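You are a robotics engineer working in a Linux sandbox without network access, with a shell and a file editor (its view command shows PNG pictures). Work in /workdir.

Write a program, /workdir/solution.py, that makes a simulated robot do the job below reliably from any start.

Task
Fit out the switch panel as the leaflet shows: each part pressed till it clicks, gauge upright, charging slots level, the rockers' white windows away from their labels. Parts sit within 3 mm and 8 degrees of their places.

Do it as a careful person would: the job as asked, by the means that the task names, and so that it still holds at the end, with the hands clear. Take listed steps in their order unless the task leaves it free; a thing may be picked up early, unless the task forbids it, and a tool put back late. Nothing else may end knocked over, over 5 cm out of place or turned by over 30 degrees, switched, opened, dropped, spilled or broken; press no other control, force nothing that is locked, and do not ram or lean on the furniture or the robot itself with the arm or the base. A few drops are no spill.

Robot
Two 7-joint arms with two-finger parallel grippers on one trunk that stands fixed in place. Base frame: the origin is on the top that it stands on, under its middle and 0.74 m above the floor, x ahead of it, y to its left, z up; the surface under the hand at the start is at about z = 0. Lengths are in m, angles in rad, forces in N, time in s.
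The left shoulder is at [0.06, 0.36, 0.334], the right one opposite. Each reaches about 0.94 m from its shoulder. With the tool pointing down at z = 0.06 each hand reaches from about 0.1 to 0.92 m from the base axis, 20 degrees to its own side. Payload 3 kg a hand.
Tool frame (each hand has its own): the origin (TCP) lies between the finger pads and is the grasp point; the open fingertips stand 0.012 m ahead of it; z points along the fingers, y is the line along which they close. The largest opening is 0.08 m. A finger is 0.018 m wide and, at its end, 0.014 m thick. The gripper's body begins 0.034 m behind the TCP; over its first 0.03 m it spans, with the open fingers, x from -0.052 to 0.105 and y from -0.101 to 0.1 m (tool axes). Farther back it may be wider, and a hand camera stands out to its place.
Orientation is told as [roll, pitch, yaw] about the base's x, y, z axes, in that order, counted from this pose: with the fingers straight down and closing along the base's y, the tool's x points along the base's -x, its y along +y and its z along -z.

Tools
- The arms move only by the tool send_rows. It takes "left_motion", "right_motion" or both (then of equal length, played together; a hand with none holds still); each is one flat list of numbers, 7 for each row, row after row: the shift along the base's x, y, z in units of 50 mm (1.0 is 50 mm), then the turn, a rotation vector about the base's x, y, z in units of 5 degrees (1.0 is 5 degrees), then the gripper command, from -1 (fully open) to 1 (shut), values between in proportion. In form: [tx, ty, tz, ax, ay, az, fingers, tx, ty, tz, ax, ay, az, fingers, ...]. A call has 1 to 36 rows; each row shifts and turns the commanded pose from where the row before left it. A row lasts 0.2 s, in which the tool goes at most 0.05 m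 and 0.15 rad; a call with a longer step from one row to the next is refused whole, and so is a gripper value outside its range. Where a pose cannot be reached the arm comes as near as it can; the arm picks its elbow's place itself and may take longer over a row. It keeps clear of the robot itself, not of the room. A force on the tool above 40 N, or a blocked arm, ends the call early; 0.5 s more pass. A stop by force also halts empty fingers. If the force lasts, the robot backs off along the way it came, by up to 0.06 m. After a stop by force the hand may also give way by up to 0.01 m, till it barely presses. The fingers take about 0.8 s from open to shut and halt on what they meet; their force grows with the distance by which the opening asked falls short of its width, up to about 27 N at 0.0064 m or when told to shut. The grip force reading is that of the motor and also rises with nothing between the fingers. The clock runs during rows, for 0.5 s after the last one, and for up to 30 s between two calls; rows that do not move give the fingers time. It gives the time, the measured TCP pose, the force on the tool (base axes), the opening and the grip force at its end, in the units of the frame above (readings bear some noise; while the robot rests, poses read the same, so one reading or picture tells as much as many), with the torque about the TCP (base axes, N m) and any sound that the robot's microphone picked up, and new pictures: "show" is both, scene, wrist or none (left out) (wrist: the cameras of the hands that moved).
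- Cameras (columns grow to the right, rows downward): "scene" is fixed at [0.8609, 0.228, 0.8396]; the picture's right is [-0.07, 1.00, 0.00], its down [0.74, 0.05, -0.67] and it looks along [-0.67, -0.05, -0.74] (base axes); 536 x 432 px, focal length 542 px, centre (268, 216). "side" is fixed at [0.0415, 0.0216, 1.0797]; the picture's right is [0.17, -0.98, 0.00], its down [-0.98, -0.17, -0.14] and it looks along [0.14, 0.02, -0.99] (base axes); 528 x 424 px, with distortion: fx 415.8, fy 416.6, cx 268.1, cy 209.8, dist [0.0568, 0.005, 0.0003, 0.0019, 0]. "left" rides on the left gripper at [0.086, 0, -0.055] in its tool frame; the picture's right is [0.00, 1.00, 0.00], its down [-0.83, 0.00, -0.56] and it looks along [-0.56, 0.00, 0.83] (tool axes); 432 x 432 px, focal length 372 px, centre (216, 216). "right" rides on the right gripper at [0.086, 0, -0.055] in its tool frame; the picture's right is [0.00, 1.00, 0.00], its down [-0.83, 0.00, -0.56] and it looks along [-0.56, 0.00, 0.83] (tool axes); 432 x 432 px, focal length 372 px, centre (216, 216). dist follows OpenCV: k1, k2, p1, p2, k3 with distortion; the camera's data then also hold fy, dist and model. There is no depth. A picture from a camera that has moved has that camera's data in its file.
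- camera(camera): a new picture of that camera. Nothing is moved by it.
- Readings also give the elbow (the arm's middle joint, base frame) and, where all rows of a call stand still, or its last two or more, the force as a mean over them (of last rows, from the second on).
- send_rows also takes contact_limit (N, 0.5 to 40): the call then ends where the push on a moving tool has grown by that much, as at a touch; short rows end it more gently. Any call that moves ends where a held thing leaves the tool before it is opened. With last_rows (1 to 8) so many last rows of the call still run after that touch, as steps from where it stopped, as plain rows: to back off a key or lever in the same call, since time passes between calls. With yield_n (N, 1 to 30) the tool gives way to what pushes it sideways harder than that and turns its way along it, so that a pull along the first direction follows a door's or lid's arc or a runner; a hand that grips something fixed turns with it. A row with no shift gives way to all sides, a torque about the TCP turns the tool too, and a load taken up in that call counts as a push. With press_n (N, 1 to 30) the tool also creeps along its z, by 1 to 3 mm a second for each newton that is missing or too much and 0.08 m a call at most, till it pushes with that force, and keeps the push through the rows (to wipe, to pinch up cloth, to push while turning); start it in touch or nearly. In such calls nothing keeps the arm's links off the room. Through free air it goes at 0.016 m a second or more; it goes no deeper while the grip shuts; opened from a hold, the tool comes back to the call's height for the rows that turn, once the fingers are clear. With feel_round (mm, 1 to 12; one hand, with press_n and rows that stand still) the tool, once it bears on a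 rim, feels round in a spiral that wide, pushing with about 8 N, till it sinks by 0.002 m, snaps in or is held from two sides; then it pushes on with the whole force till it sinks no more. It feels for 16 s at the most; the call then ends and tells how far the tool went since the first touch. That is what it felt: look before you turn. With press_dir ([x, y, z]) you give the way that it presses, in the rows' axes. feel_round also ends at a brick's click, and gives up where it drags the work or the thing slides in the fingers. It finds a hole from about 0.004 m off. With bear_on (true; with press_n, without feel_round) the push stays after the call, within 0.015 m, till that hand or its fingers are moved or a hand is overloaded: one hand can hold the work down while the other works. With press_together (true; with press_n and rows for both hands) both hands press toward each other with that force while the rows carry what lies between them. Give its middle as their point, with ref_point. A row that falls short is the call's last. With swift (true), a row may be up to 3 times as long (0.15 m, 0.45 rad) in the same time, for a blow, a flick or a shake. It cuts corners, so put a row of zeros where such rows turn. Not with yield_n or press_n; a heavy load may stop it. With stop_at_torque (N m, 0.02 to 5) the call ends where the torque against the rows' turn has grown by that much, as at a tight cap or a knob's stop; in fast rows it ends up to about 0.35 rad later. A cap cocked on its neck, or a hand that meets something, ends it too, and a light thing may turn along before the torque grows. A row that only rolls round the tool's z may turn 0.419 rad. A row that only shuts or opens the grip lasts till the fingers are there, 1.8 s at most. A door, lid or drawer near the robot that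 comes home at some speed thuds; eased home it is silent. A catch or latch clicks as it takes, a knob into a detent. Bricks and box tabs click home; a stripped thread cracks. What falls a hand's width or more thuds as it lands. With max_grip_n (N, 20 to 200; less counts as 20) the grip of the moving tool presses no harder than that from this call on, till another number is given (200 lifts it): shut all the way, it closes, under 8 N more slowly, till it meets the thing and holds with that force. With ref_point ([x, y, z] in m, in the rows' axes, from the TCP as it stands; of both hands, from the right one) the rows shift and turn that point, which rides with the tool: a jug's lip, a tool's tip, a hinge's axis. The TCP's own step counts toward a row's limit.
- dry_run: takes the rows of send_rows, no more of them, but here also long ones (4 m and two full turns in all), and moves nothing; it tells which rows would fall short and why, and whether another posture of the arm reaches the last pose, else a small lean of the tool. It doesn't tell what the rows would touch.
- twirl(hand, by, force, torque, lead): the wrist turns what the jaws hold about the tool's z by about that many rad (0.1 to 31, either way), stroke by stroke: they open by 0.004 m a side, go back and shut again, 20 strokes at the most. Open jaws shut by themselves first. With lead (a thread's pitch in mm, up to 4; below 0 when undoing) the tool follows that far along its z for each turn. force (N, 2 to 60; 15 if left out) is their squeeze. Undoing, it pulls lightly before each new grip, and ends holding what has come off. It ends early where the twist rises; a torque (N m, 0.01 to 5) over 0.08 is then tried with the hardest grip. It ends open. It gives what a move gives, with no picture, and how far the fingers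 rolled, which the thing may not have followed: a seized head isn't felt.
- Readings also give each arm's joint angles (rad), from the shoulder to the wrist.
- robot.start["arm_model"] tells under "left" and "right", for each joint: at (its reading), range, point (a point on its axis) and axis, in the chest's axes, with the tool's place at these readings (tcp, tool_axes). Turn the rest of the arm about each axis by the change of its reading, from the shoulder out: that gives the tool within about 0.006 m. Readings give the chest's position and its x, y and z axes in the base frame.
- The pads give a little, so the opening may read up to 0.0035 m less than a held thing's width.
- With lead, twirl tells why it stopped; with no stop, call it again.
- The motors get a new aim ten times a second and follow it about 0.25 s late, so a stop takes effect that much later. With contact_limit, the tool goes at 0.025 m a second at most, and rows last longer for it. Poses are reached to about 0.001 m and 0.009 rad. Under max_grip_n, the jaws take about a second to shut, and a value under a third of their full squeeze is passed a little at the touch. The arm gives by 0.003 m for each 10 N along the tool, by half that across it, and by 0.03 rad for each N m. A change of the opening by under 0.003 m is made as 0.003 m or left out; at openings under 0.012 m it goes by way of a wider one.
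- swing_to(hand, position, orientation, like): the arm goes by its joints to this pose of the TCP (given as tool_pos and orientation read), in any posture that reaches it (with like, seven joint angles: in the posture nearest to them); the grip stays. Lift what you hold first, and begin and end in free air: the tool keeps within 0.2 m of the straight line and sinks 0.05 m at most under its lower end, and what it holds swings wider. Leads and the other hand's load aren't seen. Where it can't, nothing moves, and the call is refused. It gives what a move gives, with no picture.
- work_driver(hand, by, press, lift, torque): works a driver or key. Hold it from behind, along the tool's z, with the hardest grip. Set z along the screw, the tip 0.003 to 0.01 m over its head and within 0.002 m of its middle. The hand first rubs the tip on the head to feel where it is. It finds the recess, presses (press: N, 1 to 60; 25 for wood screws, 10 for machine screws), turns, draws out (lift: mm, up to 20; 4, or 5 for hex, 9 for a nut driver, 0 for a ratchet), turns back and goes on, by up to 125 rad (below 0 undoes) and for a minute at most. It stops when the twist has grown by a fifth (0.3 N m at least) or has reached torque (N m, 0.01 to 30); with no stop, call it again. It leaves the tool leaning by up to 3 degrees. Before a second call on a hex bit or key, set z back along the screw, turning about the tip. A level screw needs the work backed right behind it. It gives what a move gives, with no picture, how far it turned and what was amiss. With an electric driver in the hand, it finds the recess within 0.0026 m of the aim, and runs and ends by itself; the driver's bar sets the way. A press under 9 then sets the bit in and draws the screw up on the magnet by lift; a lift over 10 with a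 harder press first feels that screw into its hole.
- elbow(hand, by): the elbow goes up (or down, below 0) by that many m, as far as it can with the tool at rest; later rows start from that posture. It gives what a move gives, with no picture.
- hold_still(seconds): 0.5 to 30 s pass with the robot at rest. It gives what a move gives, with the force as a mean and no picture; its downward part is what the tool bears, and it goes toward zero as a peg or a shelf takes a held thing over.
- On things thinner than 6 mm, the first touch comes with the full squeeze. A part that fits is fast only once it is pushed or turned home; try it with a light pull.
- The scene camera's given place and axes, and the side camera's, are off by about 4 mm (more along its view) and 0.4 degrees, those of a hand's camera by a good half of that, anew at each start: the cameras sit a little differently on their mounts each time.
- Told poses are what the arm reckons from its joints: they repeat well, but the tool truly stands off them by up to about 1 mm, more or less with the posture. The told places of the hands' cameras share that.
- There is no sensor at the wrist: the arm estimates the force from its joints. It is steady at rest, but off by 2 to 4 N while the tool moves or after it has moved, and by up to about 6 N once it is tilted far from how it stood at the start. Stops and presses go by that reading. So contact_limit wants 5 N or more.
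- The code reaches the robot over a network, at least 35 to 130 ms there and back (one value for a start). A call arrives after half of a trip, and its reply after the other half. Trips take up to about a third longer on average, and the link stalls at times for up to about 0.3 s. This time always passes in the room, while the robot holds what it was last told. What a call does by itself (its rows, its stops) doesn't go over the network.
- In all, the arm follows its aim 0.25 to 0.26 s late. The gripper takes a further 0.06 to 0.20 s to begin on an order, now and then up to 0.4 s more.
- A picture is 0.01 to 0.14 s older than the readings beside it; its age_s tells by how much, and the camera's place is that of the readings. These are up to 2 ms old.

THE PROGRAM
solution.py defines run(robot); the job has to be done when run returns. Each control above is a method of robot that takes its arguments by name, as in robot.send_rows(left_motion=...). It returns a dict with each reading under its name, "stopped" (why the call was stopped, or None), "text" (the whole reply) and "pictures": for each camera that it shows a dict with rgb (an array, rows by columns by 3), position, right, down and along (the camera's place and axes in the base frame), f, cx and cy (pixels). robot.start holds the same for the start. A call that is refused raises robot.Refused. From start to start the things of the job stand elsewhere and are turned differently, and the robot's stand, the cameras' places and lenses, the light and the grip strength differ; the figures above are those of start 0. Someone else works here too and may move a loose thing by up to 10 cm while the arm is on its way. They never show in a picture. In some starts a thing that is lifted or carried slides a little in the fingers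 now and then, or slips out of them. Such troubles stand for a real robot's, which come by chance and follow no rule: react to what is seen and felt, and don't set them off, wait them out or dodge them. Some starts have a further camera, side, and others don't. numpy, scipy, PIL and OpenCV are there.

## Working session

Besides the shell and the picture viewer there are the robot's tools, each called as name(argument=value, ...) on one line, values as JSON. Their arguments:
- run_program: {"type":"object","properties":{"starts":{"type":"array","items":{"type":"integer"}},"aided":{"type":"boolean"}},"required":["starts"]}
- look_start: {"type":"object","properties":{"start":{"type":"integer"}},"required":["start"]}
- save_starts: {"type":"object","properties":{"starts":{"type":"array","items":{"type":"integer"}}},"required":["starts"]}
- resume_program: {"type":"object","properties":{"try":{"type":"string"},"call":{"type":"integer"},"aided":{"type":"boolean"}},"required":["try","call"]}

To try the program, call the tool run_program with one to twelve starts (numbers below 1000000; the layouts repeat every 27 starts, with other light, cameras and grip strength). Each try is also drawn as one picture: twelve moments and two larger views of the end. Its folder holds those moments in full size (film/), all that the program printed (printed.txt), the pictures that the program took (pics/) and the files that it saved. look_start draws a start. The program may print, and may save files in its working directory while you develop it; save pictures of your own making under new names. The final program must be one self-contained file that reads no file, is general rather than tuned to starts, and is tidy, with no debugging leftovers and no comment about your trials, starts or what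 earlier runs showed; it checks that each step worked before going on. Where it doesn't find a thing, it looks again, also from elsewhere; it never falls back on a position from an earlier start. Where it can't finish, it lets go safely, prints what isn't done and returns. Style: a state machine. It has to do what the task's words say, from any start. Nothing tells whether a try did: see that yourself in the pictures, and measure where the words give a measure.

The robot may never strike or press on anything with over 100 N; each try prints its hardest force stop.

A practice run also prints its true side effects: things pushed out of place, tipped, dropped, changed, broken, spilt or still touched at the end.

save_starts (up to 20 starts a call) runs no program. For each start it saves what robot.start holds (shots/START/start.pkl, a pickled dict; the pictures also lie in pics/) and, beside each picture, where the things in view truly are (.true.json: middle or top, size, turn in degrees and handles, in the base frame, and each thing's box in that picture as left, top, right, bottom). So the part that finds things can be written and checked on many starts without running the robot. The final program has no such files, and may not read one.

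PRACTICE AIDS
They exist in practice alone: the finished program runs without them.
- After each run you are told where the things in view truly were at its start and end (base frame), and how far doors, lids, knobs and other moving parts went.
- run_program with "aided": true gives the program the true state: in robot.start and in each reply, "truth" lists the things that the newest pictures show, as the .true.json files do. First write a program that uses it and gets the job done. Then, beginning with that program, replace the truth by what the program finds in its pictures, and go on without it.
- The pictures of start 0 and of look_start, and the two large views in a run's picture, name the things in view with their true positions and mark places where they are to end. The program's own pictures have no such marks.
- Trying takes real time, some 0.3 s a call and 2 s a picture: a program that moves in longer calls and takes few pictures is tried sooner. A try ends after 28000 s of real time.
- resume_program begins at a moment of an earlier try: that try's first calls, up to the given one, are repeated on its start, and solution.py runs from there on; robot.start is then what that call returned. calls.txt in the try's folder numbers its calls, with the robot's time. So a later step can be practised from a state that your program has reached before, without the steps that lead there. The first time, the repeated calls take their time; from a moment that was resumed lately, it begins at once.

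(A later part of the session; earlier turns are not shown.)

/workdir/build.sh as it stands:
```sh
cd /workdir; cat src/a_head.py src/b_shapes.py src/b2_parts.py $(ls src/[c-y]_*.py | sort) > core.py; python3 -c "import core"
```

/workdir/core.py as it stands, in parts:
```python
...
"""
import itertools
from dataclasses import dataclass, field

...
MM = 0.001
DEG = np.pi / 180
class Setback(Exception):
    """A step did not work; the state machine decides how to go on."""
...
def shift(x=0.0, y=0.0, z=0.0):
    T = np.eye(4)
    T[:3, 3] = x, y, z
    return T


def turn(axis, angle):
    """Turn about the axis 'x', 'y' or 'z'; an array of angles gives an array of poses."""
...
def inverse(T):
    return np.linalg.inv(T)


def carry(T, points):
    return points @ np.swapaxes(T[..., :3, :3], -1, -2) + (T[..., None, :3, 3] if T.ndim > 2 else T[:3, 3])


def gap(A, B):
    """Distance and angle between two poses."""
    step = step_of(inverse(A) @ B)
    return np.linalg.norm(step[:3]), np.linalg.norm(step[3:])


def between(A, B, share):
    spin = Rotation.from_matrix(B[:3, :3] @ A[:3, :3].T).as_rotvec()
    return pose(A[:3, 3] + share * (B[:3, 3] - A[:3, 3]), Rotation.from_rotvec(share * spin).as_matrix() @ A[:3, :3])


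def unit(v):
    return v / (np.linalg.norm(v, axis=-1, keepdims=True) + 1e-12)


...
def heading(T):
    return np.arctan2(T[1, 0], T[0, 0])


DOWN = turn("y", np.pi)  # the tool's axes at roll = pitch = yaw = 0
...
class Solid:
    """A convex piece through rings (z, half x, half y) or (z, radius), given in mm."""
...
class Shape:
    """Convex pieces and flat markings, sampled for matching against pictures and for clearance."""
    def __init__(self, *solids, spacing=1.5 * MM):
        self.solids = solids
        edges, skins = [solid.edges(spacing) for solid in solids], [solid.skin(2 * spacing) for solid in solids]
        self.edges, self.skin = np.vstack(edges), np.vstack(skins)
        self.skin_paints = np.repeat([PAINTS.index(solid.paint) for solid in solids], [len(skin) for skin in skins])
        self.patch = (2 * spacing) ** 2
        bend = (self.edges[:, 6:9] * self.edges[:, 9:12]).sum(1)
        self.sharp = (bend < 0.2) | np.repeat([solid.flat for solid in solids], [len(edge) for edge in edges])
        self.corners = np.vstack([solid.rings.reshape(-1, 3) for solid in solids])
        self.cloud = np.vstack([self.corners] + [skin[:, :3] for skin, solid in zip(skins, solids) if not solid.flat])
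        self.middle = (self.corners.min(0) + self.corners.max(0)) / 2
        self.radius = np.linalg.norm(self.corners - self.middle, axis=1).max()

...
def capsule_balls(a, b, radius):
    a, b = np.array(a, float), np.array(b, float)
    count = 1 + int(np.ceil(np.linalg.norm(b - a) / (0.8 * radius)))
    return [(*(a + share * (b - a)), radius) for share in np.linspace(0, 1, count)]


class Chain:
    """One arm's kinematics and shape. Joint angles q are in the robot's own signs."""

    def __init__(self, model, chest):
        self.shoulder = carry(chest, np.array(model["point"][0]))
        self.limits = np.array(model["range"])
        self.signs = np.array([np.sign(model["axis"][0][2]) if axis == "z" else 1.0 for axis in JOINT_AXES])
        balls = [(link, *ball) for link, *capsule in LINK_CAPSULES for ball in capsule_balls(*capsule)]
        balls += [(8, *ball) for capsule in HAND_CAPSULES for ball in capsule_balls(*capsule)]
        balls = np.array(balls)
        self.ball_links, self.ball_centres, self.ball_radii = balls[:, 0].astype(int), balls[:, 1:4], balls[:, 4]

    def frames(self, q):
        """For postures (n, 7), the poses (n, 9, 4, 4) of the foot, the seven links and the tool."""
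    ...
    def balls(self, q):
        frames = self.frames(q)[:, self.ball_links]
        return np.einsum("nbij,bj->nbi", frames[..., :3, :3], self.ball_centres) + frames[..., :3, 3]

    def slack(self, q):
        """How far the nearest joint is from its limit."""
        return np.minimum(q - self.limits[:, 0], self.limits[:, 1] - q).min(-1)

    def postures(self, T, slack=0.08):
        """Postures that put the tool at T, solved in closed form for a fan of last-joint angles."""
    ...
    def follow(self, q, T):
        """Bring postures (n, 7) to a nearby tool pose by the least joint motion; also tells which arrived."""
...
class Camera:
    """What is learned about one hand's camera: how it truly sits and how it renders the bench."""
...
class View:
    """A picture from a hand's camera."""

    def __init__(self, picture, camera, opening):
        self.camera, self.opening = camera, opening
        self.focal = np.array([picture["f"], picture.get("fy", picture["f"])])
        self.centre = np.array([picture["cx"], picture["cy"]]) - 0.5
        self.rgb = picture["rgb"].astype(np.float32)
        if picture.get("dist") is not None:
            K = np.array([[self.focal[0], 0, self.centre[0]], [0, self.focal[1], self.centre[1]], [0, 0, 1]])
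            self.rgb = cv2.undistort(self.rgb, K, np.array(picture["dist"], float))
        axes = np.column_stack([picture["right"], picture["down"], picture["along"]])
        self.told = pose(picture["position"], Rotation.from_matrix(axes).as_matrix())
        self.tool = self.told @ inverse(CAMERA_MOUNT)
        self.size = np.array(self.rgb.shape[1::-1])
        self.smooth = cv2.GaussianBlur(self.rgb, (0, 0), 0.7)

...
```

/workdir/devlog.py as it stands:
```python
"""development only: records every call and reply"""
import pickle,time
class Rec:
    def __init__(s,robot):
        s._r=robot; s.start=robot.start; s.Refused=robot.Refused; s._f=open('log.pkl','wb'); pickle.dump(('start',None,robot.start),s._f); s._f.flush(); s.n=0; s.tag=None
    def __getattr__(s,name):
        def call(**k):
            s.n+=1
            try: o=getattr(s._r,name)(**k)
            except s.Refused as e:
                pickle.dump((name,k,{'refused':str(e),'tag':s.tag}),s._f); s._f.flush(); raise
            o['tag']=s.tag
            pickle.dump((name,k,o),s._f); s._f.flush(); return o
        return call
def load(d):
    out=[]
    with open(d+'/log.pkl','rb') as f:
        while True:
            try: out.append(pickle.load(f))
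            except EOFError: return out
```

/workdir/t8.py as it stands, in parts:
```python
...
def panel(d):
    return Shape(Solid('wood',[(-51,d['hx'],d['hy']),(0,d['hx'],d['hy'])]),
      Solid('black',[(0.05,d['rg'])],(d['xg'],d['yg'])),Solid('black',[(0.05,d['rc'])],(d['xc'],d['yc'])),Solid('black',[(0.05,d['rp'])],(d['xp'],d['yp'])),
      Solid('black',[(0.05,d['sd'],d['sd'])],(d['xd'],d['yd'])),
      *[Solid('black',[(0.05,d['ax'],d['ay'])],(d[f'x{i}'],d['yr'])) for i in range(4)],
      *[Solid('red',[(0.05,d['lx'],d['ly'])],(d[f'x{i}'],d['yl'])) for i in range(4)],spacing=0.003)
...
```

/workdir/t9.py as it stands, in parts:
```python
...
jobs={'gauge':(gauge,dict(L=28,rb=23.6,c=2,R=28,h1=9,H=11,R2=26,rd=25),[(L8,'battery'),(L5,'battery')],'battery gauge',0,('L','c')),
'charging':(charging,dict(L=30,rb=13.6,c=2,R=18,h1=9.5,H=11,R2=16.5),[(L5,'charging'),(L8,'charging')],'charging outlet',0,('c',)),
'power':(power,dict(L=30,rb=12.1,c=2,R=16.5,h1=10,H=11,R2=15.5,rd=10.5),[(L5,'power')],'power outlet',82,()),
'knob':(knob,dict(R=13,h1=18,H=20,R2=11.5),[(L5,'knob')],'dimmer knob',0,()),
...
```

View /workdir/v/a.png

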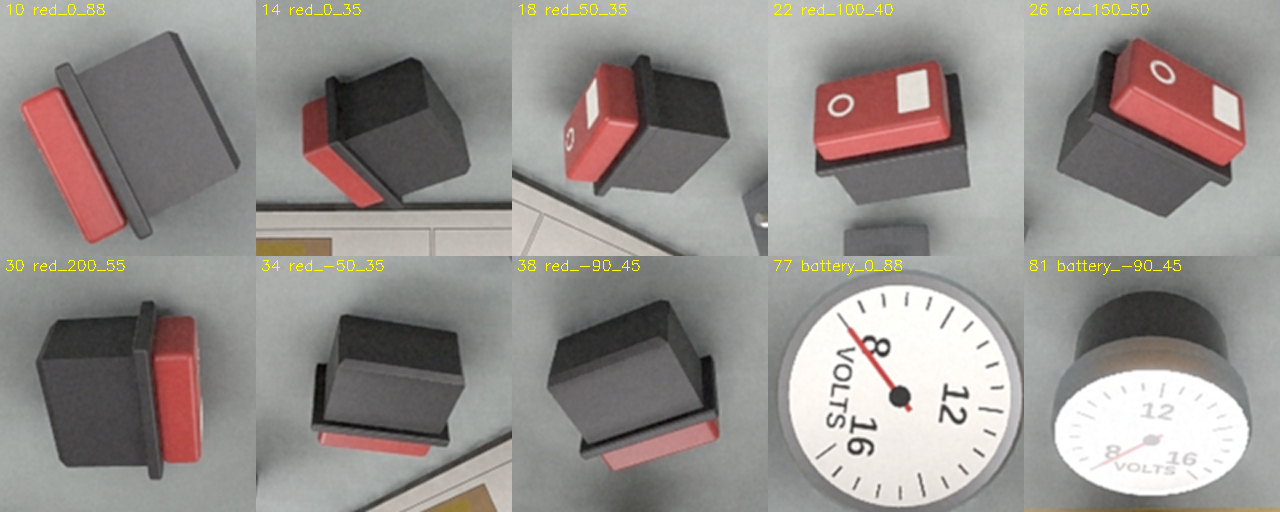

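```bash
cd /workdir; mkdir -p old; mv t[1-8].py devlib.py old/; cat > src/b2_parts.py <<'EOF'
# ==================================================================================== the hand

CAMERA_MOUNT = shift(0.086, 0, -0.055) @ turn("y", -34.25 * DEG) @ turn("z", 90 * DEG)
TIP = 12 * MM  # how far the fingertips stand ahead of the tool's origin
WIDEST = 80 * MM


def hand_boxes(opening):
    """Low and high corners of the hand's boxes in the tool frame; the last four are the fingers."""
    half = opening / 2 / MM
    boxes = [[(-32, -102, -126), (32, 102, -34)], [(-52, -25, -75), (-30, 25, -34)],
             [(65, -22, -85), (108, 22, -34)], [(30, -22, -126), (80, 22, -60)]]
    for wide, thick, back, front in [(10.5, 27, -34, -8), (9, 15, -8, 12)]:
        boxes += [[(-wide, half, back), (wide, half + thick, front)], [(-wide, -half - thick, back), (wide, -half, front)]]
    return MM * np.array(boxes)


@functools.lru_cache(None)
def hand_points(opening_mm):
    """Points on the hand's body and on its fingers, in the tool frame."""
    clouds = []
    for (low, high), spacing in zip(hand_boxes(opening_mm * MM), [12 * MM] * 4 + [5 * MM] * 4):
        grid = np.stack(np.meshgrid(*[np.linspace(a, b, 2 + int((b - a) / spacing)) for a, b in zip(low, high)]), -1).reshape(-1, 3)
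        clouds.append(grid[((grid == low) | (grid == high)).any(1)])
    return np.vstack(clouds[:4]), np.vstack(clouds[4:])


def hand_gap(points, opening):
    """The least distance of points, given in the tool frame, from the hand."""
    low, high = hand_boxes(opening).transpose(1, 0, 2)[:, :, None]
    return np.linalg.norm(np.maximum(np.maximum(low - points, points - high), 0), axis=2).min()


# ======================================================================== the panel and its parts

PAINTS = ["bench", "black", "grey", "white", "metal", "teal", "red", "green", "blue", "yellow", "wood"]
PANEL_TOP = 51 * MM
ROCKER_COLOURS = ["red", "green", "blue", "yellow"]
ROCKER_COLUMNS = [-84, -28, 28, 84]
ROCKER_ROW, LABEL_ROW, ROUND_ROW = -28, -63, 36

# The panel's frame: origin in the middle of its top, x along it, y from the labels to the round holes.
PANEL = Shape(
    Solid("wood", [(-51, 130, 75), (0, 130, 75)]),
    Solid("black", [(0.05, 24.1)], (-86, ROUND_ROW)), Solid("black", [(0.05, 14.1)], (-15, ROUND_ROW)),
    Solid("black", [(0.05, 12.6)], (40, ROUND_ROW)), Solid("black", [(0.05, 12.1, 12.1)], (96, ROUND_ROW)),
    *[Solid("black", [(0.05, 10.6, 18.6)], (x, ROCKER_ROW)) for x in ROCKER_COLUMNS],
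    *[Solid(None, [(0.05, 21.75, 7.2)], (x, LABEL_ROW)) for x in ROCKER_COLUMNS], spacing=2.5 * MM)


@dataclass(eq=False)
class Grasp:
    tool: np.ndarray  # the tool's pose in the part's frame
    width: float
    by_head: bool  # fit for putting the part into its seat
    cost: float


@dataclass(eq=False)
class Part:
    """A part's frame has z along its axis and its origin on the face that comes to rest on the seat."""
    name: str
    shape: Shape
    head: tuple  # where it is held for seating, in mm: the fingertips' height, then radius or half x and half y
    body: tuple  # where else it is held: the lower end's height, then the same
    seat: np.ndarray = None  # its place in the panel's frame
    turns: tuple = (0,)  # the turns in degrees about its axis by which it may be seated
    depth: float = None  # how far it travels into its seat
    pose: np.ndarray = None  # where it rests; None while it is held or lost
    seated: bool = False

    @property
    def round(self):
        return len(self.body) == 2

    @functools.cached_property
    def rests(self):
        """The poses in which it can lie on the bench, but for place and heading."""
        tilts = np.arange(0, 360, 0.5) * DEG
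        rests = []
        for roll in (0,) if self.round else (0, 90 * DEG):
            poses = turn("y", tilts) @ turn("z", roll) @ shift(*-self.shape.cloud.mean(0))
            heights = -carry(poses, self.shape.corners)[..., 2].min(1)
            steady = np.flatnonzero(heights == ndimage.minimum_filter1d(heights, 61, mode="wrap"))
            for index in steady[tilts[steady] <= np.pi]:
                if roll == 0 or 0 < tilts[index] < np.pi:
                    rests.append(shift(z=heights[index]) @ poses[index])
        return rests

    @functools.cached_property
    def grasps(self):
        """The ways to hold it: by the head from above, across the body and, if flat enough, end to end."""
        grasps = []
        low, high = self.shape.corners[:, 2].min(), self.shape.corners[:, 2].max()
        for roll in range(0, 360, 15 if self.round else 90):
            about = turn("z", roll * DEG)
            head_width, body_width = (2 * MM * (zone[1] if roll % 180 else zone[-1]) for zone in (self.head, self.body))
            for pitch in (0, -12, 12, -24, 24, -45, 45):
                height = self.head[0] * MM + TIP * np.cos(pitch * DEG) + 9 * MM * abs(np.sin(pitch * DEG))
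                tool = about @ shift(z=height) @ turn("y", pitch * DEG) @ DOWN
                grasps.append(Grasp(tool, head_width, abs(pitch) < 30, abs(pitch) / 12 + 20 * head_width))
            for pitch, flip, skew in itertools.product((90, 110, 70, 130, 50, 155, 180), (0, np.pi), (0,) if self.round else (0, -14, 14)):
                tool = about @ shift(z=(self.body[0] + 7.5) * MM) @ turn("z", skew * DEG) @ turn("y", pitch * DEG) @ shift(z=5 * MM)
                slant = abs(skew * DEG)
                width = body_width * np.cos(slant) + 18 * MM * np.sin(slant)
                grasps.append(Grasp(tool @ DOWN @ turn("z", flip), width, False, abs(pitch - 90) / 40 + abs(skew) / 7))
            if self.name.endswith("rocker"):
                for pitch, flip in itertools.product((0, -20, 20, -40, 40), (0, np.pi)):
                    tool = about @ shift(z=(low + high) / 2) @ turn("y", np.pi / 2) @ turn("x", pitch * DEG) @ shift(z=6 * MM)
                    grasps.append(Grasp(tool @ DOWN @ turn("z", flip + np.pi / 2), high - low, False, 2 + abs(pitch) / 40))
        return [grasp for grasp in grasps if hand_gap(carry(inverse(grasp.tool), self.shape.cloud), grasp.width + 3 * MM) > 0.3 * MM]


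def stem(paint, length, *half):
    """The piece of a part that goes through the panel."""
    return Solid(paint, [(-length, *np.subtract(half, 2)), (2 - length, *half), (0, *half)])


def leaflet_parts():
    """The parts in the leaflet's order. The rockers get their seats when the labels have been read."""
    any_turn = tuple(range(0, 360, 15))
    parts = [
        Part("gauge", Shape(stem("black", 28, 24), Solid("metal", [(0, 28), (9, 28), (11, 26.3)]), Solid("white", [(11.05, 24.4)])),
             (1.5, 28), (-28, 24), shift(-86 * MM, ROUND_ROW * MM), depth=28 * MM),
        Part("charging outlet", Shape(stem("black", 30, 14), Solid("teal", [(0, 18), (9.4, 18), (11.3, 16.5)])),
             (1.5, 18), (-30, 14), shift(-15 * MM, ROUND_ROW * MM), (0, 180), 30 * MM),
        Part("power outlet", Shape(stem("metal", 30.3, 12.6), Solid("white", [(0, 16.6), (10.1, 16.6), (11.2, 15.5)]), Solid(None, [(11.25, 10.5)])),
             (1.5, 16.6), (-30.3, 12.6), shift(40 * MM, ROUND_ROW * MM), any_turn, 30.3 * MM),
        Part("dimmer", Shape(stem("black", 22.4, 12.1, 12.1), Solid("grey", [(0, 17, 17), (8.7, 17, 17)]), Solid("metal", [(8.7, 2.9), (21.5, 2.9)])),
             (1.2, 17, 17), (-22.4, 12.1, 12.1), shift(96 * MM, ROUND_ROW * MM), (0, 90, 180, 270), 22.4 * MM),
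        Part("knob", Shape(Solid("black", [(0, 12.9), (17.9, 12.9), (20, 11.3)])),
             (7, 12.9), (-8, 12.9), shift(96 * MM, ROUND_ROW * MM, 9.5 * MM), any_turn, 12 * MM)]
    for colour in ROCKER_COLOURS:
        shape = Shape(stem("black", 26.7, 10.55, 18.7), Solid("black", [(0, 12.9, 22), (3.6, 12.9, 22)]),
                      Solid(colour, [(3.6, 9.7, 18.3), (13.2, 9.7, 18.3), (14.2, 8.7, 17.3)]), Solid("white", [(14.25, 6, 4.5)], (0, 9)))
        parts.append(Part(colour + " rocker", shape, (4.8, 9.7, 18.3), (-26.7, 10.55, 18.7), depth=26.7 * MM))
    return parts


EOF
python3 - <<'EOF'
import re
s=open('/workdir/src/a_head.py').read()
s=s.replace("import itertools\n","import functools\nimport itertools\n"); open('/workdir/src/a_head.py','w').write(s)
s=open('/workdir/src/b_shapes.py').read()
s=s.replace("[PAINTS.index(solid.paint) for solid in solids]","[PAINTS.index(solid.paint) if solid.paint else -1 for solid in solids]"); open('/workdir/src/b_shapes.py','w').write(s)
EOF
sh build.sh; python3 - <<'EOF'
from core import *
import time
t=time.time(); P=leaflet_parts(); print(time.time()-t)
for p in P[:6]:
    t=time.time(); print(p.name,[(round(np.arccos(r[2,2])/DEG),round(np.arctan2(r[2,1],-r[2,0])/DEG)) for r in p.rests],len(p.grasps),sum(g.by_head for g in p.grasps),len(p.shape.cloud),round(time.time()-t,2))
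print([len(x) for x in hand_points(40)])
EOF
cat old/t5.py | head -30
```

```text
0.0952906608581543
gauge [(0, 180), (82, 0), (180, 0)] 456 120 1946 0.23
charging outlet [(0, 180), (82, 0), (180, 0)] 504 120 1008 0.16
power outlet [(0, 180), (82, 0), (180, 0)] 504 120 942 0.15
dimmer [(0, 180), (76, 0), (138, 0), (76, 90), (138, 90)] 148 20 873 0.06
knob [(0, 180), (90, 0), (180, 0)] 504 120 430 0.08
red rocker [(0, 180), (84, 0), (180, 0), (82, 90)] 172 20 1141 0.08
[944, 616]
from dev2 import *
import pickle,re,collections
np.set_printoptions(precision=2)
data=pickle.load(open('runs/007_start6/bound.pkl','rb'))
m=pickle.load(open('shots/0/start.pkl','rb'))['arm_model']
C={h:Chain(m[h],shift(0,0,0.334)) for h in m}
cnt=collections.Counter(); rec=[]
for h,tgt,q,qo,path,text in data:
    mm=re.search(r'\(row (\d+): ([^;]*);',text)
    why=mm.group(2) if mm else text[:40]
    cnt[tgt,why]+=1
    row=int(mm.group(1)) if mm else 36
    qs=[q]
    for T in path[1:row+1]: qs.append(C[h].follow(qs[-1],T)[0][0])
    rec.append((h,tgt,why,row,np.array(qs),qo))
for k,v in cnt.items(): print(k,v)
pickle.dump(rec,open('v/rec.pkl','wb'))
```

```bash
cd /workdir; cat > t10.py <<'EOF'
from dev2 import *
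import pickle,collections
np.set_printoptions(precision=1,linewidth=200)
rec=pickle.load(open('v/rec.pkl','rb'))
m=pickle.load(open('shots/0/start.pkl','rb'))['arm_model']
C={h:Chain(m[h],shift(0,0,0.334)) for h in m}
def base(c): return np.array([(*(c.shoulder[:2]-[0.01,0]),z,r) for z,r in [(0.0,0.085),(0.06,0.08),(0.12,0.065)]])
POLE=np.array([(0,0,0.02,0.055),(0.03,0,0.1,0.04),(-0.04,0,0.1,0.045)]+capsule_balls((0,0,0.05),(-0.12,0,0.65),0.035))
out=collections.defaultdict(list)
for h,tgt,why,row,qs,qo in rec:
    c=C[h]; o=C['left' if h=='right' else 'right']
    if 'meet' not in why or row<2: continue
    B=c.balls(qs[-2:]); 
    far=c.ball_links>=5
    groups={'ownbase':base(c),'own12':None,'obase':base(o),'other':np.column_stack([o.balls(qo)[0],o.ball_radii]),'pole':POLE}
    best=[]
    for k,g in groups.items():
        if g is None: g=np.column_stack([B[1][c.ball_links<=2],c.ball_radii[c.ball_links<=2]])
        d=np.linalg.norm(B[1][far][:,None]-g[None,:,:3],axis=2)-c.ball_radii[far][:,None]-g[None,:,3]
        i,j=np.unravel_index(d.argmin(),d.shape); best.append((d.min()*1000,k,int(c.ball_links[far][i])))
    b=min(best); out[tgt,why[-14:],b[1],b[2]].append(b[0])
for k,v in sorted(out.items()): print(k,len(v),np.percentile(v,[0,25,50,75,100]))
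EOF
python3 t10.py
```

```text
('other', ' the other arm', 'obase', 8) 3 [11.9 17.1 22.3 28.  33.7]
('other', ' the other arm', 'other', 5) 13 [-66.4 -12.8  -0.9  11.2  55.6]
('other', ' the other arm', 'other', 6) 8 [-3.1  3.5  8.1 12.  25.6]
('other', ' the other arm', 'other', 8) 14 [-20.7 -13.3  -2.7   1.2  34.9]
('other', ' the other arm', 'pole', 5) 2 [-87.  -66.4 -45.9 -25.3  -4.7]
('other', "e robot's body", 'obase', 8) 40 [ 2.9 19.9 22.6 25.4 30.5]
('other', "e robot's body", 'other', 5) 7 [-27.6 -21.5  -6.9   7.   18.7]
('other', "e robot's body", 'other', 6) 1 [18.8 18.8 18.8 18.8 18.8]
('other', "e robot's body", 'other', 8) 31 [-21.8   6.   19.1  22.9  29.5]
('other', "e robot's body", 'pole', 5) 13 [-82.7 -49.9 -28.2   7.5  21.8]
('other', "e robot's body", 'pole', 8) 5 [-54.  -33.3 -31.7 -31.7 -13.6]
('own', "e robot's body", 'own12', 5) 38 [-40.4  -2.7  11.1  18.5  41. ]
('own', "e robot's body", 'own12', 8) 39 [ 3.4 20.2 25.3 29.2 36.2]
('own', "e robot's body", 'ownbase', 8) 37 [ 6.5 18.6 21.1 24.6 31.4]
('pole', ' the other arm', 'other', 6) 1 [14.5 14.5 14.5 14.5 14.5]
('pole', "e robot's body", 'pole', 8) 6 [-55.5 -42.6 -37.8 -32.7 -31.1]
```

```bash
cd /workdir; cat > src/e_motion.py <<'EOF'
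# ====================================================================================== motion

class Link:
    """The robot's controls, with its latest readings and the clicks that it has heard."""

    def __init__(self, robot):
        self.robot, self.readings, self.clicks = robot, dict(robot.start), 0

    def call(self, control, **arguments):
        try:
            reply = getattr(self.robot, control)(**arguments)
        except self.robot.Refused as refusal:
            raise Setback(f"{control} was refused: {refusal}") from None
        self.readings.update(reply)
        self.clicks += any(sound in str(reply.get("heard")) for sound in ("snap", "click"))
        return reply


class Arm:
    """One arm: its readings, its commanded pose (aim), what it holds, and its elementary moves."""

    def __init__(self, link, side):
        self.link, self.side, self.camera = link, side, Camera()
        chest = pose(link.readings["chest position"], np.transpose(link.readings["chest axes"]))
        self.chain = Chain(link.readings["arm_model"][side], chest)
        self.aim, self.grip = self.pose, -1.0
        self.part = self.hold = None  # the held part and its pose in the tool frame
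        self.other = None
        self.parked = np.array([np.sign(self.chain.shoulder[1]) * self.chain.signs[0] * 1.2, -0.45, 0, 2.1, 0, 1.45, -0.8])

    def reading(self, name):
        return np.array(self.link.readings[f"{self.side}_{name}"])

    @property
    def pose(self):
        return pose(self.reading("tool_pos"), Rotation.from_euler("xyz", self.reading("orientation")).as_matrix() @ DOWN[:3, :3])

    @property
    def q(self):
        return self.reading("joint angles")

    @property
    def opening(self):
        return float(self.reading("width"))

    @property
    def load(self):
        """Points of the held part in the tool frame."""
        return carry(self.hold, self.part.shape.cloud[::3]) if self.part else np.zeros((0, 3))

    def rows(self, goals, pace):
        rows, start = [], self.aim
        for goal in goals:
            move = np.concatenate([goal[:3, 3] - start[:3, 3], Rotation.from_matrix(goal[:3, :3] @ start[:3, :3].T).as_rotvec()])
            count = int(np.ceil(max(np.linalg.norm(move[:3]) / pace, np.linalg.norm(move[3:]) / min(0.14, 8 * pace), 0.5)))
            rows += [[*(move[:3] / count / 0.05), *(move[3:] / count / (5 * DEG)), self.grip]] * count
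            start = goal
        return rows

    def send(self, rows, **options):
        """Play rows; tells why they were stopped, if they were."""
        for first in range(0, len(rows), 36):
            motion = np.ravel(rows[first:first + 36]).tolist()
            stopped = self.link.call("send_rows", **{self.side + "_motion": motion}, **options)["stopped"]
            if stopped:
                return stopped

    def push(self, *goals, pace=0.025, rest=0, **options):
        """Command straight lines through the goals, whatever the tool meets; tells why it stopped, if it did."""
        stopped = self.send(self.rows(goals, pace) + [[0] * 6 + [self.grip]] * rest, **options)
        self.aim = self.pose if stopped else goals[-1]
        return stopped

    def move(self, *goals, **options):
        """Go through free air along straight lines."""
        stopped = self.push(*goals, **options)
        distance, angle = gap(self.pose, goals[-1])
        if stopped or distance > 4 * MM or angle > 2 * DEG:
            self.aim = self.pose
            raise Setback(f"the {self.side} arm did not arrive: {stopped or 'it fell short'}")

    def rehearse(self, *goals):
        """Have the robot check that it can follow straight lines through the goals."""
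        text = self.link.call("dry_run", **{self.side + "_motion": np.ravel(self.rows(goals, 0.03)[:36]).tolist()})["text"]
        if "fall short" in text:
            raise Setback(text)

    def swing(self, q):
        goal = self.chain.tool(q)
        orientation = Rotation.from_matrix(goal[:3, :3] @ DOWN[:3, :3]).as_euler("xyz")
        stopped = self.link.call("swing_to", hand=self.side, position=goal[:3, 3].tolist(), orientation=orientation.tolist(), like=q.tolist())["stopped"]
        self.aim = goal
        if stopped or gap(self.pose, goal)[0] > 10 * MM:
            self.aim = self.pose
            raise Setback(f"the {self.side} arm did not finish its swing: {stopped or 'it fell short'}")

    def set_fingers(self, opening):
        self.grip = float(np.clip(1 - 2 * opening / WIDEST, -1, 1))
        self.push(self.aim, rest=1)

    def let_go(self, opening):
        self.set_fingers(opening)
        self.part = self.hold = None

    def view(self):
        picture = self.link.call("camera", camera=self.side)["pictures"][self.side]
        return View(picture, self.camera, self.opening, np.vstack([arm.chain.body(arm.q, hand=arm is not self) for arm in (self, self.other)]))


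EOF
cat > src/f_room.py <<'EOF'
# ======================================================================== the room for the arms

CELL = 3 * MM
MAP_CORNER, MAP_SHAPE = np.array([-0.25, -1.05]), (368, 700)
UNSEEN = 0.27  # the height assumed where the bench has not been seen
# Room that the hand keeps: cells sideways and height for its fingers and load, then the same for its body.
TIGHT, EASY, TRANSIT = (1, 0.8 * MM, 3, 4 * MM), (2, 0.8 * MM, 6, 10 * MM), (11, 30 * MM, 11, 30 * MM)
BODY_GAP = 0.024  # room that the robot keeps from itself


def cells(points, size=1):
    index = ((points[..., :2] - MAP_CORNER) / CELL).astype(int).clip(0, np.array(MAP_SHAPE) - 1) // size
    return index[..., 0], index[..., 1]


def cell_points(z=0.0):
    places = (np.moveaxis(np.indices(MAP_SHAPE), 0, -1) + 0.5) * CELL + MAP_CORNER
    return np.dstack([places, np.full(MAP_SHAPE, z)])


def widen(heights, count):
    return cv2.dilate(heights, cv2.getStructuringElement(cv2.MORPH_ELLIPSE if count > 1 else cv2.MORPH_RECT, (2 * count + 1,) * 2))


class Relief:
    """The heights of all that stands on the bench: unknown things (roof) and the points of known ones."""

    def __init__(self, roof, clouds=()):
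        self.heights = np.maximum(roof, 1.7 * MM).astype(np.float32)
        for cloud in clouds:
            np.maximum.at(self.heights, cells(cloud), cloud[:, 2].astype(np.float32))
        self.widened = functools.lru_cache(None)(lambda count: widen(self.heights, count))
        coarse = self.heights.reshape(MAP_SHAPE[0] // 4, 4, -1, 4).max((1, 3))
        across = np.hypot(*np.mgrid[-6:7, -6:7]) * 4 * CELL
        self.under_balls = ndimage.grey_dilation(coarse, footprint=across < 0.072, structure=np.sqrt(np.maximum(0.072 ** 2 - across ** 2, 0)))

    def spare(self, tools, opening, room, load=None):
        """For each tool pose, how much higher than needed the hand and its load are."""
        body, fingers = hand_points(round(opening / MM))
        if load is not None:
            fingers = np.vstack([fingers, load])
        spare = []
        for points, (count, height) in zip((fingers, body), (room[:2], room[2:])):
            points = carry(np.reshape(tools, (-1, 4, 4)), points)
            spare.append((points[..., 2] - self.widened(count)[cells(points)]).min(1) - height)
        return np.minimum(*spare)

    def spare_of_links(self, chain, balls):
        """For each posture's balls, how much higher than needed the elbow, forearm and wrist are."""
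        outer = (chain.ball_links >= 4) & (chain.ball_links <= 7)
        return (balls[:, outer, 2] - self.under_balls[cells(balls[:, outer], 4)] - chain.ball_radii[outer] + 0.06).min(1)


def ball_gap(centres, radii, other_centres, other_radii):
    distances = np.linalg.norm(centres[:, :, None] - other_centres[..., None, :, :], axis=-1)
    return (distances - radii[:, None] - other_radii).min((1, 2))


def body_gap(arm, balls, other_q, hands_meet=False):
    """For each posture's balls, the least gap to the arm's own shoulder, the stand and the other arm."""
    links, radii = arm.chain.ball_links, arm.chain.ball_radii
    other = arm.other.chain.body(other_q, hand=not hands_meet)
    fixed = np.vstack([other, arm.chain.foot, STAND])
    gaps = [ball_gap(balls[:, links >= 5], radii[links >= 5], balls[:, links <= 2], radii[links <= 2]),
            ball_gap(balls[:, links >= 5], radii[links >= 5], fixed[:, :3], fixed[:, 3]),
            ball_gap(balls[:, (links == 3) | (links == 4)], radii[(links == 3) | (links == 4)], fixed[:len(other), :3], fixed[:len(other), 3]),
            ball_gap(balls[:, (links == 3) | (links == 4)], radii[(links == 3) | (links == 4)], STAND[:, :3], STAND[:, 3])]
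    return np.min(gaps, 0)


def along(path, spacing):
    """Poses closely spaced along straight lines through the path, and where its own poses are among them."""
    poses, marks = [path[0]], [0]
    for start, end in zip(path, path[1:]):
        distance, angle = gap(start, end)
        count = int(np.ceil(max(distance / spacing, angle / 0.2, 0.5)))
        poses += [between(start, end, share) for share in np.arange(1, count + 1) / count]
        marks.append(len(poses) - 1)
    return np.array(poses), marks


@dataclass
class Way:
    """Straight lines from a gate in free air to a last pose, with the arm's postures at the corners."""
    path: list
    postures: list
    cost: float


def find_way(arm, path, relief, other_q, hands_meet=False):
    """The way along the path in the most comfortable posture that keeps clear all along, or None."""
    chain = arm.chain
    q = chain.postures(path[-1], 0.06)
    q = q[::1 + len(q) // 60]
    poses, marks = along(path[::-1], 0.04)
    history, strain = np.zeros((len(q), 0, 7)), np.zeros(len(q))
    for T in poses:
        if not len(q):
            return None
        q, arrived = chain.follow(q, T)
        balls, slack = chain.balls(q), chain.slack(q)
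        gaps = body_gap(arm, balls, other_q, hands_meet)
        good = arrived & (slack > 0.06) & (q[:, 3] > 0.6) & (gaps > BODY_GAP) & (relief.spare_of_links(chain, balls) > 0)
        strain = np.maximum(strain, 6 * np.maximum(0.3 - slack, 0) + 80 * np.maximum(0.05 - gaps, 0) + 3 * np.maximum(1.1 - q[:, 3], 0))
        q, strain, history = q[good], strain[good], np.concatenate([history, q[:, None]], 1)[good]
    if not len(q):
        return None
    cost = strain + 0.25 * np.linalg.norm(q[:, [2, 4]], axis=1) ** 2
    return Way(list(path), list(history[cost.argmin(), marks[::-1]]), cost.min())


def find_route(arm, goal, relief):
    """Postures through which the arm can swing to the goal posture, clear of the robot and the bench."""
    chain, start = arm.chain, arm.q

    def margins(q):
        balls = chain.balls(q)
        return np.array([body_gap(arm, balls, arm.other.q) - 0.04, relief.spare_of_links(chain, balls) - 0.02,
                         relief.spare(chain.frames(q)[:, 8], arm.opening, TRANSIT, arm.load)])

    def sweep(a, b):
        return np.linspace(a, b, 2 + int(abs(b - a).max() / 0.08))

    def clear(a, b):
        return (margins(sweep(a, b)).min(1) > needed).all()

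    def pieces(a, b):
        places = chain.frames(sweep(a, b))[:, 8, :3, 3]
        bulge = np.linalg.norm(places - np.linspace(places[0], places[-1], len(places)), axis=1).max()
        if bulge < 0.12 and places[:, 2].min() > min(places[0, 2], places[-1, 2]) - 0.03:
            return [b]
        return pieces(a, (a + b) / 2) + pieces((a + b) / 2, b)

    needed = np.minimum(margins(np.array([start, goal])).min(1) - 3 * MM, 0)
    if clear(start, goal):
        return pieces(start, goal)
    random = np.random.default_rng(0)
    for spread_of_tries in np.linspace(0.05, 0.7, 150):
        via = start + random.uniform(0.2, 0.8) * (goal - start)
        via[1:6] += random.uniform(0, 2 * spread_of_tries + 0.3) * (arm.parked - via)[1:6]
        via += spread_of_tries * random.normal(size=7) * 0.6
        if chain.slack(via) > 0.15 and margins(via[None]).min() > 0.01 and clear(start, via) and clear(via, goal):
            return pieces(start, via) + pieces(via, goal)
    raise Setback(f"no clear route for the {arm.side} arm")


def viewpoint(arm, eye, target, relief):
    """The most comfortable way to put the arm's camera at the eye, looking at the target, or None."""
    forward = unit(np.subtract(target, eye))
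    right = unit(np.cross(forward, [0.01, 0, 1]))
    camera = pose(eye, np.column_stack([right, np.cross(forward, right), forward]))
    tools = camera @ turn("z", np.arange(0, 360, 30) * DEG) @ inverse(CAMERA_MOUNT)
    ways = [find_way(arm, [T], relief, arm.other.q) for T in tools[relief.spare(tools, arm.opening, TRANSIT, arm.load) > 0]]
    for way in filter(None, ways):
        way.cost += 0.25 * np.linalg.norm(way.postures[0] - arm.q) + 1.5 * way.path[0][2, 2]
    return min(filter(None, ways), key=lambda way: way.cost, default=None)


EOF
python3 - <<'EOF'
s=open('/workdir/src/c_arm.py').read()
s=s.replace('''class Chain:''','''# The pole between the arms as balls, less the gap that the robot keeps from itself.
STAND = np.array([(0, 0, 0.02, 0.045), (0.035, 0, 0.1, 0.025), (-0.04, 0, 0.1, 0.03), *capsule_balls((0, 0, 0.05), (-0.13, 0, 0.65), 0.02)])


class Chain:''')
s=s.replace('''        self.ball_links, self.ball_centres, self.ball_radii = balls[:, 0].astype(int), balls[:, 1:4], balls[:, 4]
''','''        self.ball_links, self.ball_centres, self.ball_radii = balls[:, 0].astype(int), balls[:, 1:4], balls[:, 4]
        self.foot = np.array([(self.shoulder[0] - 0.01, self.shoulder[1], z, radius) for z, radius in [(0, 0.085), (0.06, 0.08), (0.12, 0.065)]])
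''')
s=s.replace('''    def slack(self, q):''','''    def body(self, q, hand=True):
        """The whole arm in one posture, as rows of centre and radius."""
        return np.vstack([self.foot, np.column_stack([self.balls(q)[0], self.ball_radii])[(self.ball_links < 8) | hand]])

    def slack(self, q):''')
open('/workdir/src/c_arm.py','w').write(s)
s=open('/workdir/src/d_view.py').read()
s=s.replace('''    def __init__(self, picture, camera, opening):
        self.camera, self.opening = camera, opening
''','''    def __init__(self, picture, camera, opening, robot_balls=np.zeros((0, 4))):
        self.camera, self.opening, self.robot_balls = camera, opening, robot_balls
''')
open('/workdir/src/d_view.py','w').write(s)
EOF
sh build.sh; cat > t11.py <<'EOF'
from core import *
import pickle,time
np.set_printoptions(precision=2,suppress=True,linewidth=200)
class R: pass
r=R(); r.start=pickle.load(open('shots/0/start.pkl','rb'))
L=Link(r); A=[Arm(L,s) for s in ('left','right')]; A[0].other,A[1].other=A[1],A[0]
for a in A: print(a.chain.tool(a.parked), a.chain.signs)
rel=Relief(np.full(MAP_SHAPE,UNSEEN))
for a in A: L.readings[a.side+'_joint angles']=a.parked
SURVEY=[((0.66,0.62,0.50),(0.33,0.66)),((0.70,0.36,0.50),(0.33,0.38)),((0.70,0.10,0.50),(0.33,0.12)),((0.45,0.14,0.50),(0.33,0.14)),((0.32,-0.02,0.47),(0.25,0.34)),((0.14,0.10,0.50),(0.36,0.12)),((0.32,0.36,0.47),(0.22,0.0)),((0.20,0.42,0.50),(0.38,0.42)),((0.34,0.28,0.47),(0.27,0.62)),((0.36,0.68,0.47),(0.27,0.40)),((0.2,0.70,0.50),(0.3,0.70))]
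for a in A:
    s=np.sign(a.chain.shoulder[1])
    for e,t in SURVEY:
        t0=time.time(); w=viewpoint(a,np.array(e)*[1,s,1],np.array([*t,0])*[1,s,1],rel)
        if w is None: print('none',e); continue
        t1=time.time(); rt=find_route(a,w.postures[0],rel)
        print(e,w.postures[0],round(w.cost,2),w.path[0][:3,3],len(rt),round(t1-t0,2),round(time.time()-t1,2))
        L.readings[a.side+'_joint angles']=w.postures[0]
    L.readings[a.side+'_joint angles']=a.parked
EOF
python3 t11.py
```

```text
[[-0.92 -0.39  0.02  0.21]
 [-0.39  0.92  0.04  0.75]
 [-0.03  0.03 -1.    0.5 ]
 [ 0.    0.    0.    1.  ]] [-1.  1. -1.  1. -1.  1. -1.]
[[-0.92  0.39  0.02  0.21]
 [ 0.39  0.92 -0.04 -0.75]
 [-0.03 -0.03 -1.    0.5 ]
 [ 0.    0.    0.    1.  ]] [1. 1. 1. 1. 1. 1. 1.]
(0.66, 0.62, 0.5) [-1.07  0.07  0.86  1.81 -0.63  1.39 -2.44] -0.48 [0.59 0.59 0.43] 1 0.07 0.01
(0.7, 0.36, 0.5) [ 0.    0.05  0.13  1.71 -0.28  1.51 -2.6 ] -1.07 [0.62 0.34 0.45] 1 0.05 0.01
(0.7, 0.1, 0.5) [ 0.36  0.17  0.08  1.54  0.    1.47 -2.76] -1.36 [0.61 0.1  0.45] 1 0.03 0.0
(0.45, 0.14, 0.5) [ 0.52 -0.7   0.13  2.58 -0.16  0.97 -2.44] -1.02 [0.39 0.14 0.42] 1 0.11 0.01
(0.32, -0.02, 0.47) [ 0.96 -0.58  0.1   2.42 -0.26  1.33 -3.  ] -1.21 [0.28 0.06 0.42] 1 0.13 0.0
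(0.14, 0.1, 0.5) [ 1.09 -0.57 -0.01  2.33 -0.01  1.69  0.71] -0.49 [0.21 0.09 0.43] 1 0.09 0.01
(0.32, 0.36, 0.47) [ 0.29 -0.72 -0.04  2.47  0.11  1.69 -1.15] -0.91 [0.32 0.27 0.42] 1 0.09 0.01
(0.2, 0.42, 0.5) [-0.28 -0.94  0.04  2.57 -0.04  1.76 -0.26] -1.18 [0.27 0.42 0.43] 1 0.1 0.0
(0.34, 0.28, 0.47) [ 0.03 -0.67 -0.02  2.44 -0.05  1.68  1.35] -1.01 [0.34 0.37 0.41] 1 0.1 0.01
(0.36, 0.68, 0.47) [-0.98 -0.34 -0.19  2.34  0.59  1.6   1.75] -0.63 [0.31 0.64 0.39] 1 0.1 0.01
(0.2, 0.7, 0.5) [-1.19 -0.11  0.01  1.95  0.09  1.82 -0.18] -0.78 [0.24 0.73 0.41] 1 0.1 0.01
(0.66, 0.62, 0.5) [-1.07  0.07  0.86  1.81 -0.63  1.39 -2.44] -0.47 [ 0.59 -0.59  0.43] 1 0.04 0.01
(0.7, 0.36, 0.5) [-0.01  0.05  0.14  1.71 -0.28  1.51 -2.6 ] -1.07 [ 0.62 -0.34  0.45] 1 0.05 0.01
(0.7, 0.1, 0.5) [ 0.35  0.17  0.08  1.54  0.    1.47 -2.76] -1.36 [ 0.61 -0.1   0.45] 1 0.03 0.0
(0.45, 0.14, 0.5) [ 0.52 -0.7   0.13  2.58 -0.16  0.97 -2.44] -1.02 [ 0.39 -0.14  0.42] 1 0.11 0.01
(0.32, -0.02, 0.47) [ 0.96 -0.58  0.1   2.42 -0.26  1.33 -3.  ] -1.21 [ 0.28 -0.06  0.42] 1 0.13 0.0
(0.14, 0.1, 0.5) [ 1.09 -0.57 -0.01  2.33 -0.01  1.69  0.71] -0.49 [ 0.21 -0.09  0.43] 1 0.1 0.01
(0.32, 0.36, 0.47) [ 0.29 -0.72 -0.04  2.47  0.11  1.69 -1.15] -0.91 [ 0.32 -0.27  0.42] 1 0.09 0.01
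(0.2, 0.42, 0.5) [-0.28 -0.94  0.04  2.57 -0.04  1.76 -0.26] -1.18 [ 0.27 -0.42  0.43] 1 0.1 0.0
(0.34, 0.28, 0.47) [ 0.03 -0.67 -0.02  2.44 -0.05  1.68  1.35] -1.01 [ 0.34 -0.37  0.41] 1 0.1 0.01
(0.36, 0.68, 0.47) [-0.98 -0.34 -0.19  2.34  0.59  1.6   1.75] -0.63 [ 0.31 -0.64  0.39] 1 0.11 0.01
(0.2, 0.7, 0.5) [-1.18 -0.11  0.01  1.95  0.09  1.82 -0.18] -0.78 [ 0.24 -0.73  0.41] 1 0.1 0.01
```

```bash
cd /workdir; cat > solution.py <<'EOF'
import sys; sys.path.insert(0,'/workdir')
from core import *
import pickle,time
SURVEY=[((0.66,0.62,0.50),(0.33,0.66)),((0.70,0.36,0.50),(0.33,0.38)),((0.70,0.10,0.50),(0.33,0.12)),((0.45,0.14,0.50),(0.33,0.14)),((0.32,-0.02,0.47),(0.25,0.34)),((0.14,0.10,0.50),(0.36,0.12)),((0.32,0.36,0.47),(0.22,0.0)),((0.20,0.42,0.50),(0.38,0.42)),((0.34,0.28,0.47),(0.27,0.62)),((0.36,0.68,0.47),(0.27,0.40)),((0.2,0.70,0.50),(0.3,0.70))]
def run(robot):
    t00=time.time()
    L=Link(robot); A=[Arm(L,s) for s in ('left','right')]; A[0].other,A[1].other=A[1],A[0]
    rel=Relief(np.full(MAP_SHAPE,UNSEEN)); out=[]
    def go(a,q):
        for v in find_route(a,q,rel):
            a.swing(v)
            if abs(a.q-v).max()>0.1: print('qerr',(a.q-v).round(2))
    for a in A: a.move(shift(z=max(0,0.38-a.pose[2,3]))@a.pose)
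    for a in sorted(A,key=lambda a:-abs(a.pose[1,3])): go(a,a.parked)
    for a in A:
        s=np.sign(a.chain.shoulder[1])
        for e,t in SURVEY:
            try:
                w=viewpoint(a,np.array(e)*[1,s,1],np.array([*t,0])*[1,s,1],rel)
                go(a,w.postures[0])
            except Setback as x: print(e,x); continue
            o=L.call('camera',camera=a.side)
            out.append((a.side,o['pictures'][a.side],a.opening,np.vstack([b.chain.body(b.q,hand=b is not a) for b in (a,a.other)]),o.get('truth')))
        go(a,a.parked)
    pickle.dump((robot.start.get('truth'),out),open('survey.pkl','wb'))
    print(time.time()-t00)
EOF
```

```text
(no output)
```

run_program(starts=[27,28], aided=true)

```text
start 27: the program ran to its end; ended at 77 s after 51 calls; force stops 0; side effects: none; picture: runs/012_start27/film.png
truly, at the start (base frame, m): switch panel middle [0.352, 0.154, 0.026], turned 179.0 degrees; battery gauge middle [0.221, -0.199, 0.02], turned -66.0 degrees; charging outlet middle [0.272, -0.069, 0.021], turned -18.0 degrees; power outlet middle [0.205, -0.013, 0.015], turned 84.0 degrees; dimmer unit middle [0.143, -0.192, 0.016], turned 42.0 degrees; dimmer knob middle [0.334, 0.014, 0.01], turned 48.0 degrees; yellow rocker switch middle [0.255, 0.312, 0.012], turned 22.0 degrees; blue rocker switch middle [0.083, 0.134, 0.012], turned -175.0 degrees; green rocker switch middle [0.449, 0.301, 0.012], turned -103.0 degrees; red rocker switch middle [0.171, 0.088, 0.012], turned -46.0 degrees; leaflet middle [0.597, 0.08, 0.133], turned -90.0 degrees; heat gun middle [0.892, 0.043, 0.193], turned 82.0 degrees; bench rag middle [0.9, -0.158, 0.162], its own corners [[0.999, -0.188, 0.161], [0.999, -0.188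, 0.163], [0.803, -0.186, 0.163], [0.801, -0.186, 0.161]], 66% lying open; red hose tail middle [0.381, 0.54, 0.031], turned -90.0 degrees; yellow hose tail middle [0.327, 0.54, 0.031], turned -90.0 degrees; strainer bowl middle [0.3, 0.455, 0.028], turned -90.0 degrees
truly, at the end (base frame, m): switch panel middle [0.352, 0.154, 0.026], turned 179.0 degrees; battery gauge middle [0.221, -0.199, 0.02], turned -66.0 degrees; charging outlet middle [0.272, -0.069, 0.021], turned -18.0 degrees; power outlet middle [0.205, -0.013, 0.015], turned 84.0 degrees; dimmer unit middle [0.143, -0.192, 0.016], turned 42.0 degrees; dimmer knob middle [0.334, 0.014, 0.01], turned 48.0 degrees; yellow rocker switch middle [0.255, 0.312, 0.012], turned 22.0 degrees; blue rocker switch middle [0.083, 0.134, 0.012], turned -175.0 degrees; green rocker switch middle [0.449, 0.301, 0.012], turned -103.0 degrees; red rocker switch middle [0.171, 0.088, 0.012], turned -46.0 degrees
truly, parts that move: label printer cover turns from 0 (shut) to 110 (open) degrees: -0 at the start, -0 to -0 on the way, -0 at the end; multimeter dial turns from 0 (shut) to 120 (open) degrees: 0 at the start, 0 to 0 on the way, 0 at the end
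qerr [ 0.11  0.   -0.11 -0.   -0.    0.   -0.  ]
qerr [ 0.18 -0.01 -0.19  0.    0.01 -0.01 -0.01]
qerr [ 0.18 -0.01 -0.19  0.    0.01 -0.01 -0.01]
qerr [ 0.11  0.   -0.1  -0.   -0.01 -0.    0.01]
58.8522675037384

start 28: the program ran to its end; ended at 79 s after 51 calls; force stops 0; side effects: none; picture: runs/012_start28/film.png
truly, at the start (base frame, m): switch panel middle [0.264, -0.104, 0.026], turned -20.0 degrees; battery gauge middle [0.296, -0.349, 0.02], turned 100.0 degrees; charging outlet middle [0.199, -0.274, 0.021], turned -29.0 degrees; power outlet middle [0.437, -0.41, 0.015], turned -57.0 degrees; dimmer unit middle [0.33, -0.258, 0.016], turned 111.0 degrees; dimmer knob middle [0.399, -0.305, 0.01], turned 2.0 degrees; yellow rocker switch middle [0.308, 0.221, 0.012], turned 137.0 degrees; blue rocker switch middle [0.196, 0.145, 0.012], turned -2.0 degrees; green rocker switch middle [0.47, 0.188, 0.012], turned 33.0 degrees; red rocker switch middle [0.354, 0.066, 0.012], turned 152.0 degrees; heat gun plug middle [0.792, -0.02, 0.245], turned 90.0 degrees; leaflet middle [0.57, -0.082, 0.133], turned -84.0 degrees; heat gun cord middle [0.815, 0.204, 0.165]; rack back board middle [0.39, -0.545, 0.049], turned -90.0 degrees; back board holder middle [0.39, -0.545, 0.012], turned -90.0 degrees; rack upright middle [0.267, -0.428, 0.058], turned -90.0 degrees
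truly, at the end (base frame, m): switch panel middle [0.264, -0.104, 0.026], turned -20.0 degrees; battery gauge middle [0.296, -0.349, 0.02], turned 100.0 degrees; charging outlet middle [0.199, -0.274, 0.021], turned -29.0 degrees; power outlet middle [0.437, -0.41, 0.015], turned -57.0 degrees; dimmer unit middle [0.33, -0.258, 0.016], turned 111.0 degrees; dimmer knob middle [0.399, -0.305, 0.01], turned 2.0 degrees; yellow rocker switch middle [0.308, 0.221, 0.012], turned 137.0 degrees; blue rocker switch middle [0.196, 0.145, 0.012], turned -2.0 degrees; green rocker switch middle [0.47, 0.188, 0.012], turned 33.0 degrees; red rocker switch middle [0.354, 0.066, 0.012], turned 152.0 degrees
truly, parts that move: crimper pump lever turns from 0 (shut) to 40 (open) degrees: -0 at the start, -0 to -0 on the way, -0 at the end; crimper release valve turns from 0 (shut) to 90 (open) degrees: 0 at the start, 0 to 0 on the way, 0 at the end
qerr [ 0.19 -0.01 -0.2  -0.    0.02 -0.   -0.01]
qerr [ 0.17 -0.01 -0.18  0.    0.01 -0.01 -0.01]
qerr [-0.13  0.    0.14  0.   -0.01  0.    0.01]
qerr [ 0.12 -0.   -0.11 -0.   -0.01  0.    0.01]
60.18737173080444
```

```bash
cd /workdir; ls runs | tail -2; df -h . | tail -1; du -sh runs/*start28
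```

```text
012_start27
012_start28
/dev/vda        252G  1.7G   80G   3% /
23M	runs/012_start28
```

```bash
cd /workdir; cat > sv.py <<'EOF'
from core import *
import pickle,glob
def load_survey(d):
    t0,out=pickle.load(open(d+'/survey.pkl','rb')); cams={'left':Camera(),'right':Camera()}; truth={}
    for t in t0 or []: truth[t['name']]=t
    V=[]
    for side,pic,op,balls,tr in out:
        v=View(pic,cams[side],op,balls); v.side=side; V.append(v)
        for t in tr or []: truth[t['name']]=t
    return V,truth
def grid(ims,cols,f):
    ims=list(ims)
    while len(ims)%cols: ims.append(np.zeros_like(ims[0]))
    cv2.imwrite(f,np.vstack([np.hstack(ims[i:i+cols]) for i in range(0,len(ims),cols)]))
def bgr(v,sc=1): return cv2.resize(v.rgb[:,:,::-1].astype(np.uint8),None,fx=sc,fy=sc,interpolation=cv2.INTER_AREA)
if __name__=='__main__':
    import sys
    V,t=load_survey(sys.argv[1]); grid([bgr(v,0.62) for v in V],6,'v/a.png')
EOF
python3 sv.py runs/012_start28
```

```text
(no output)
```

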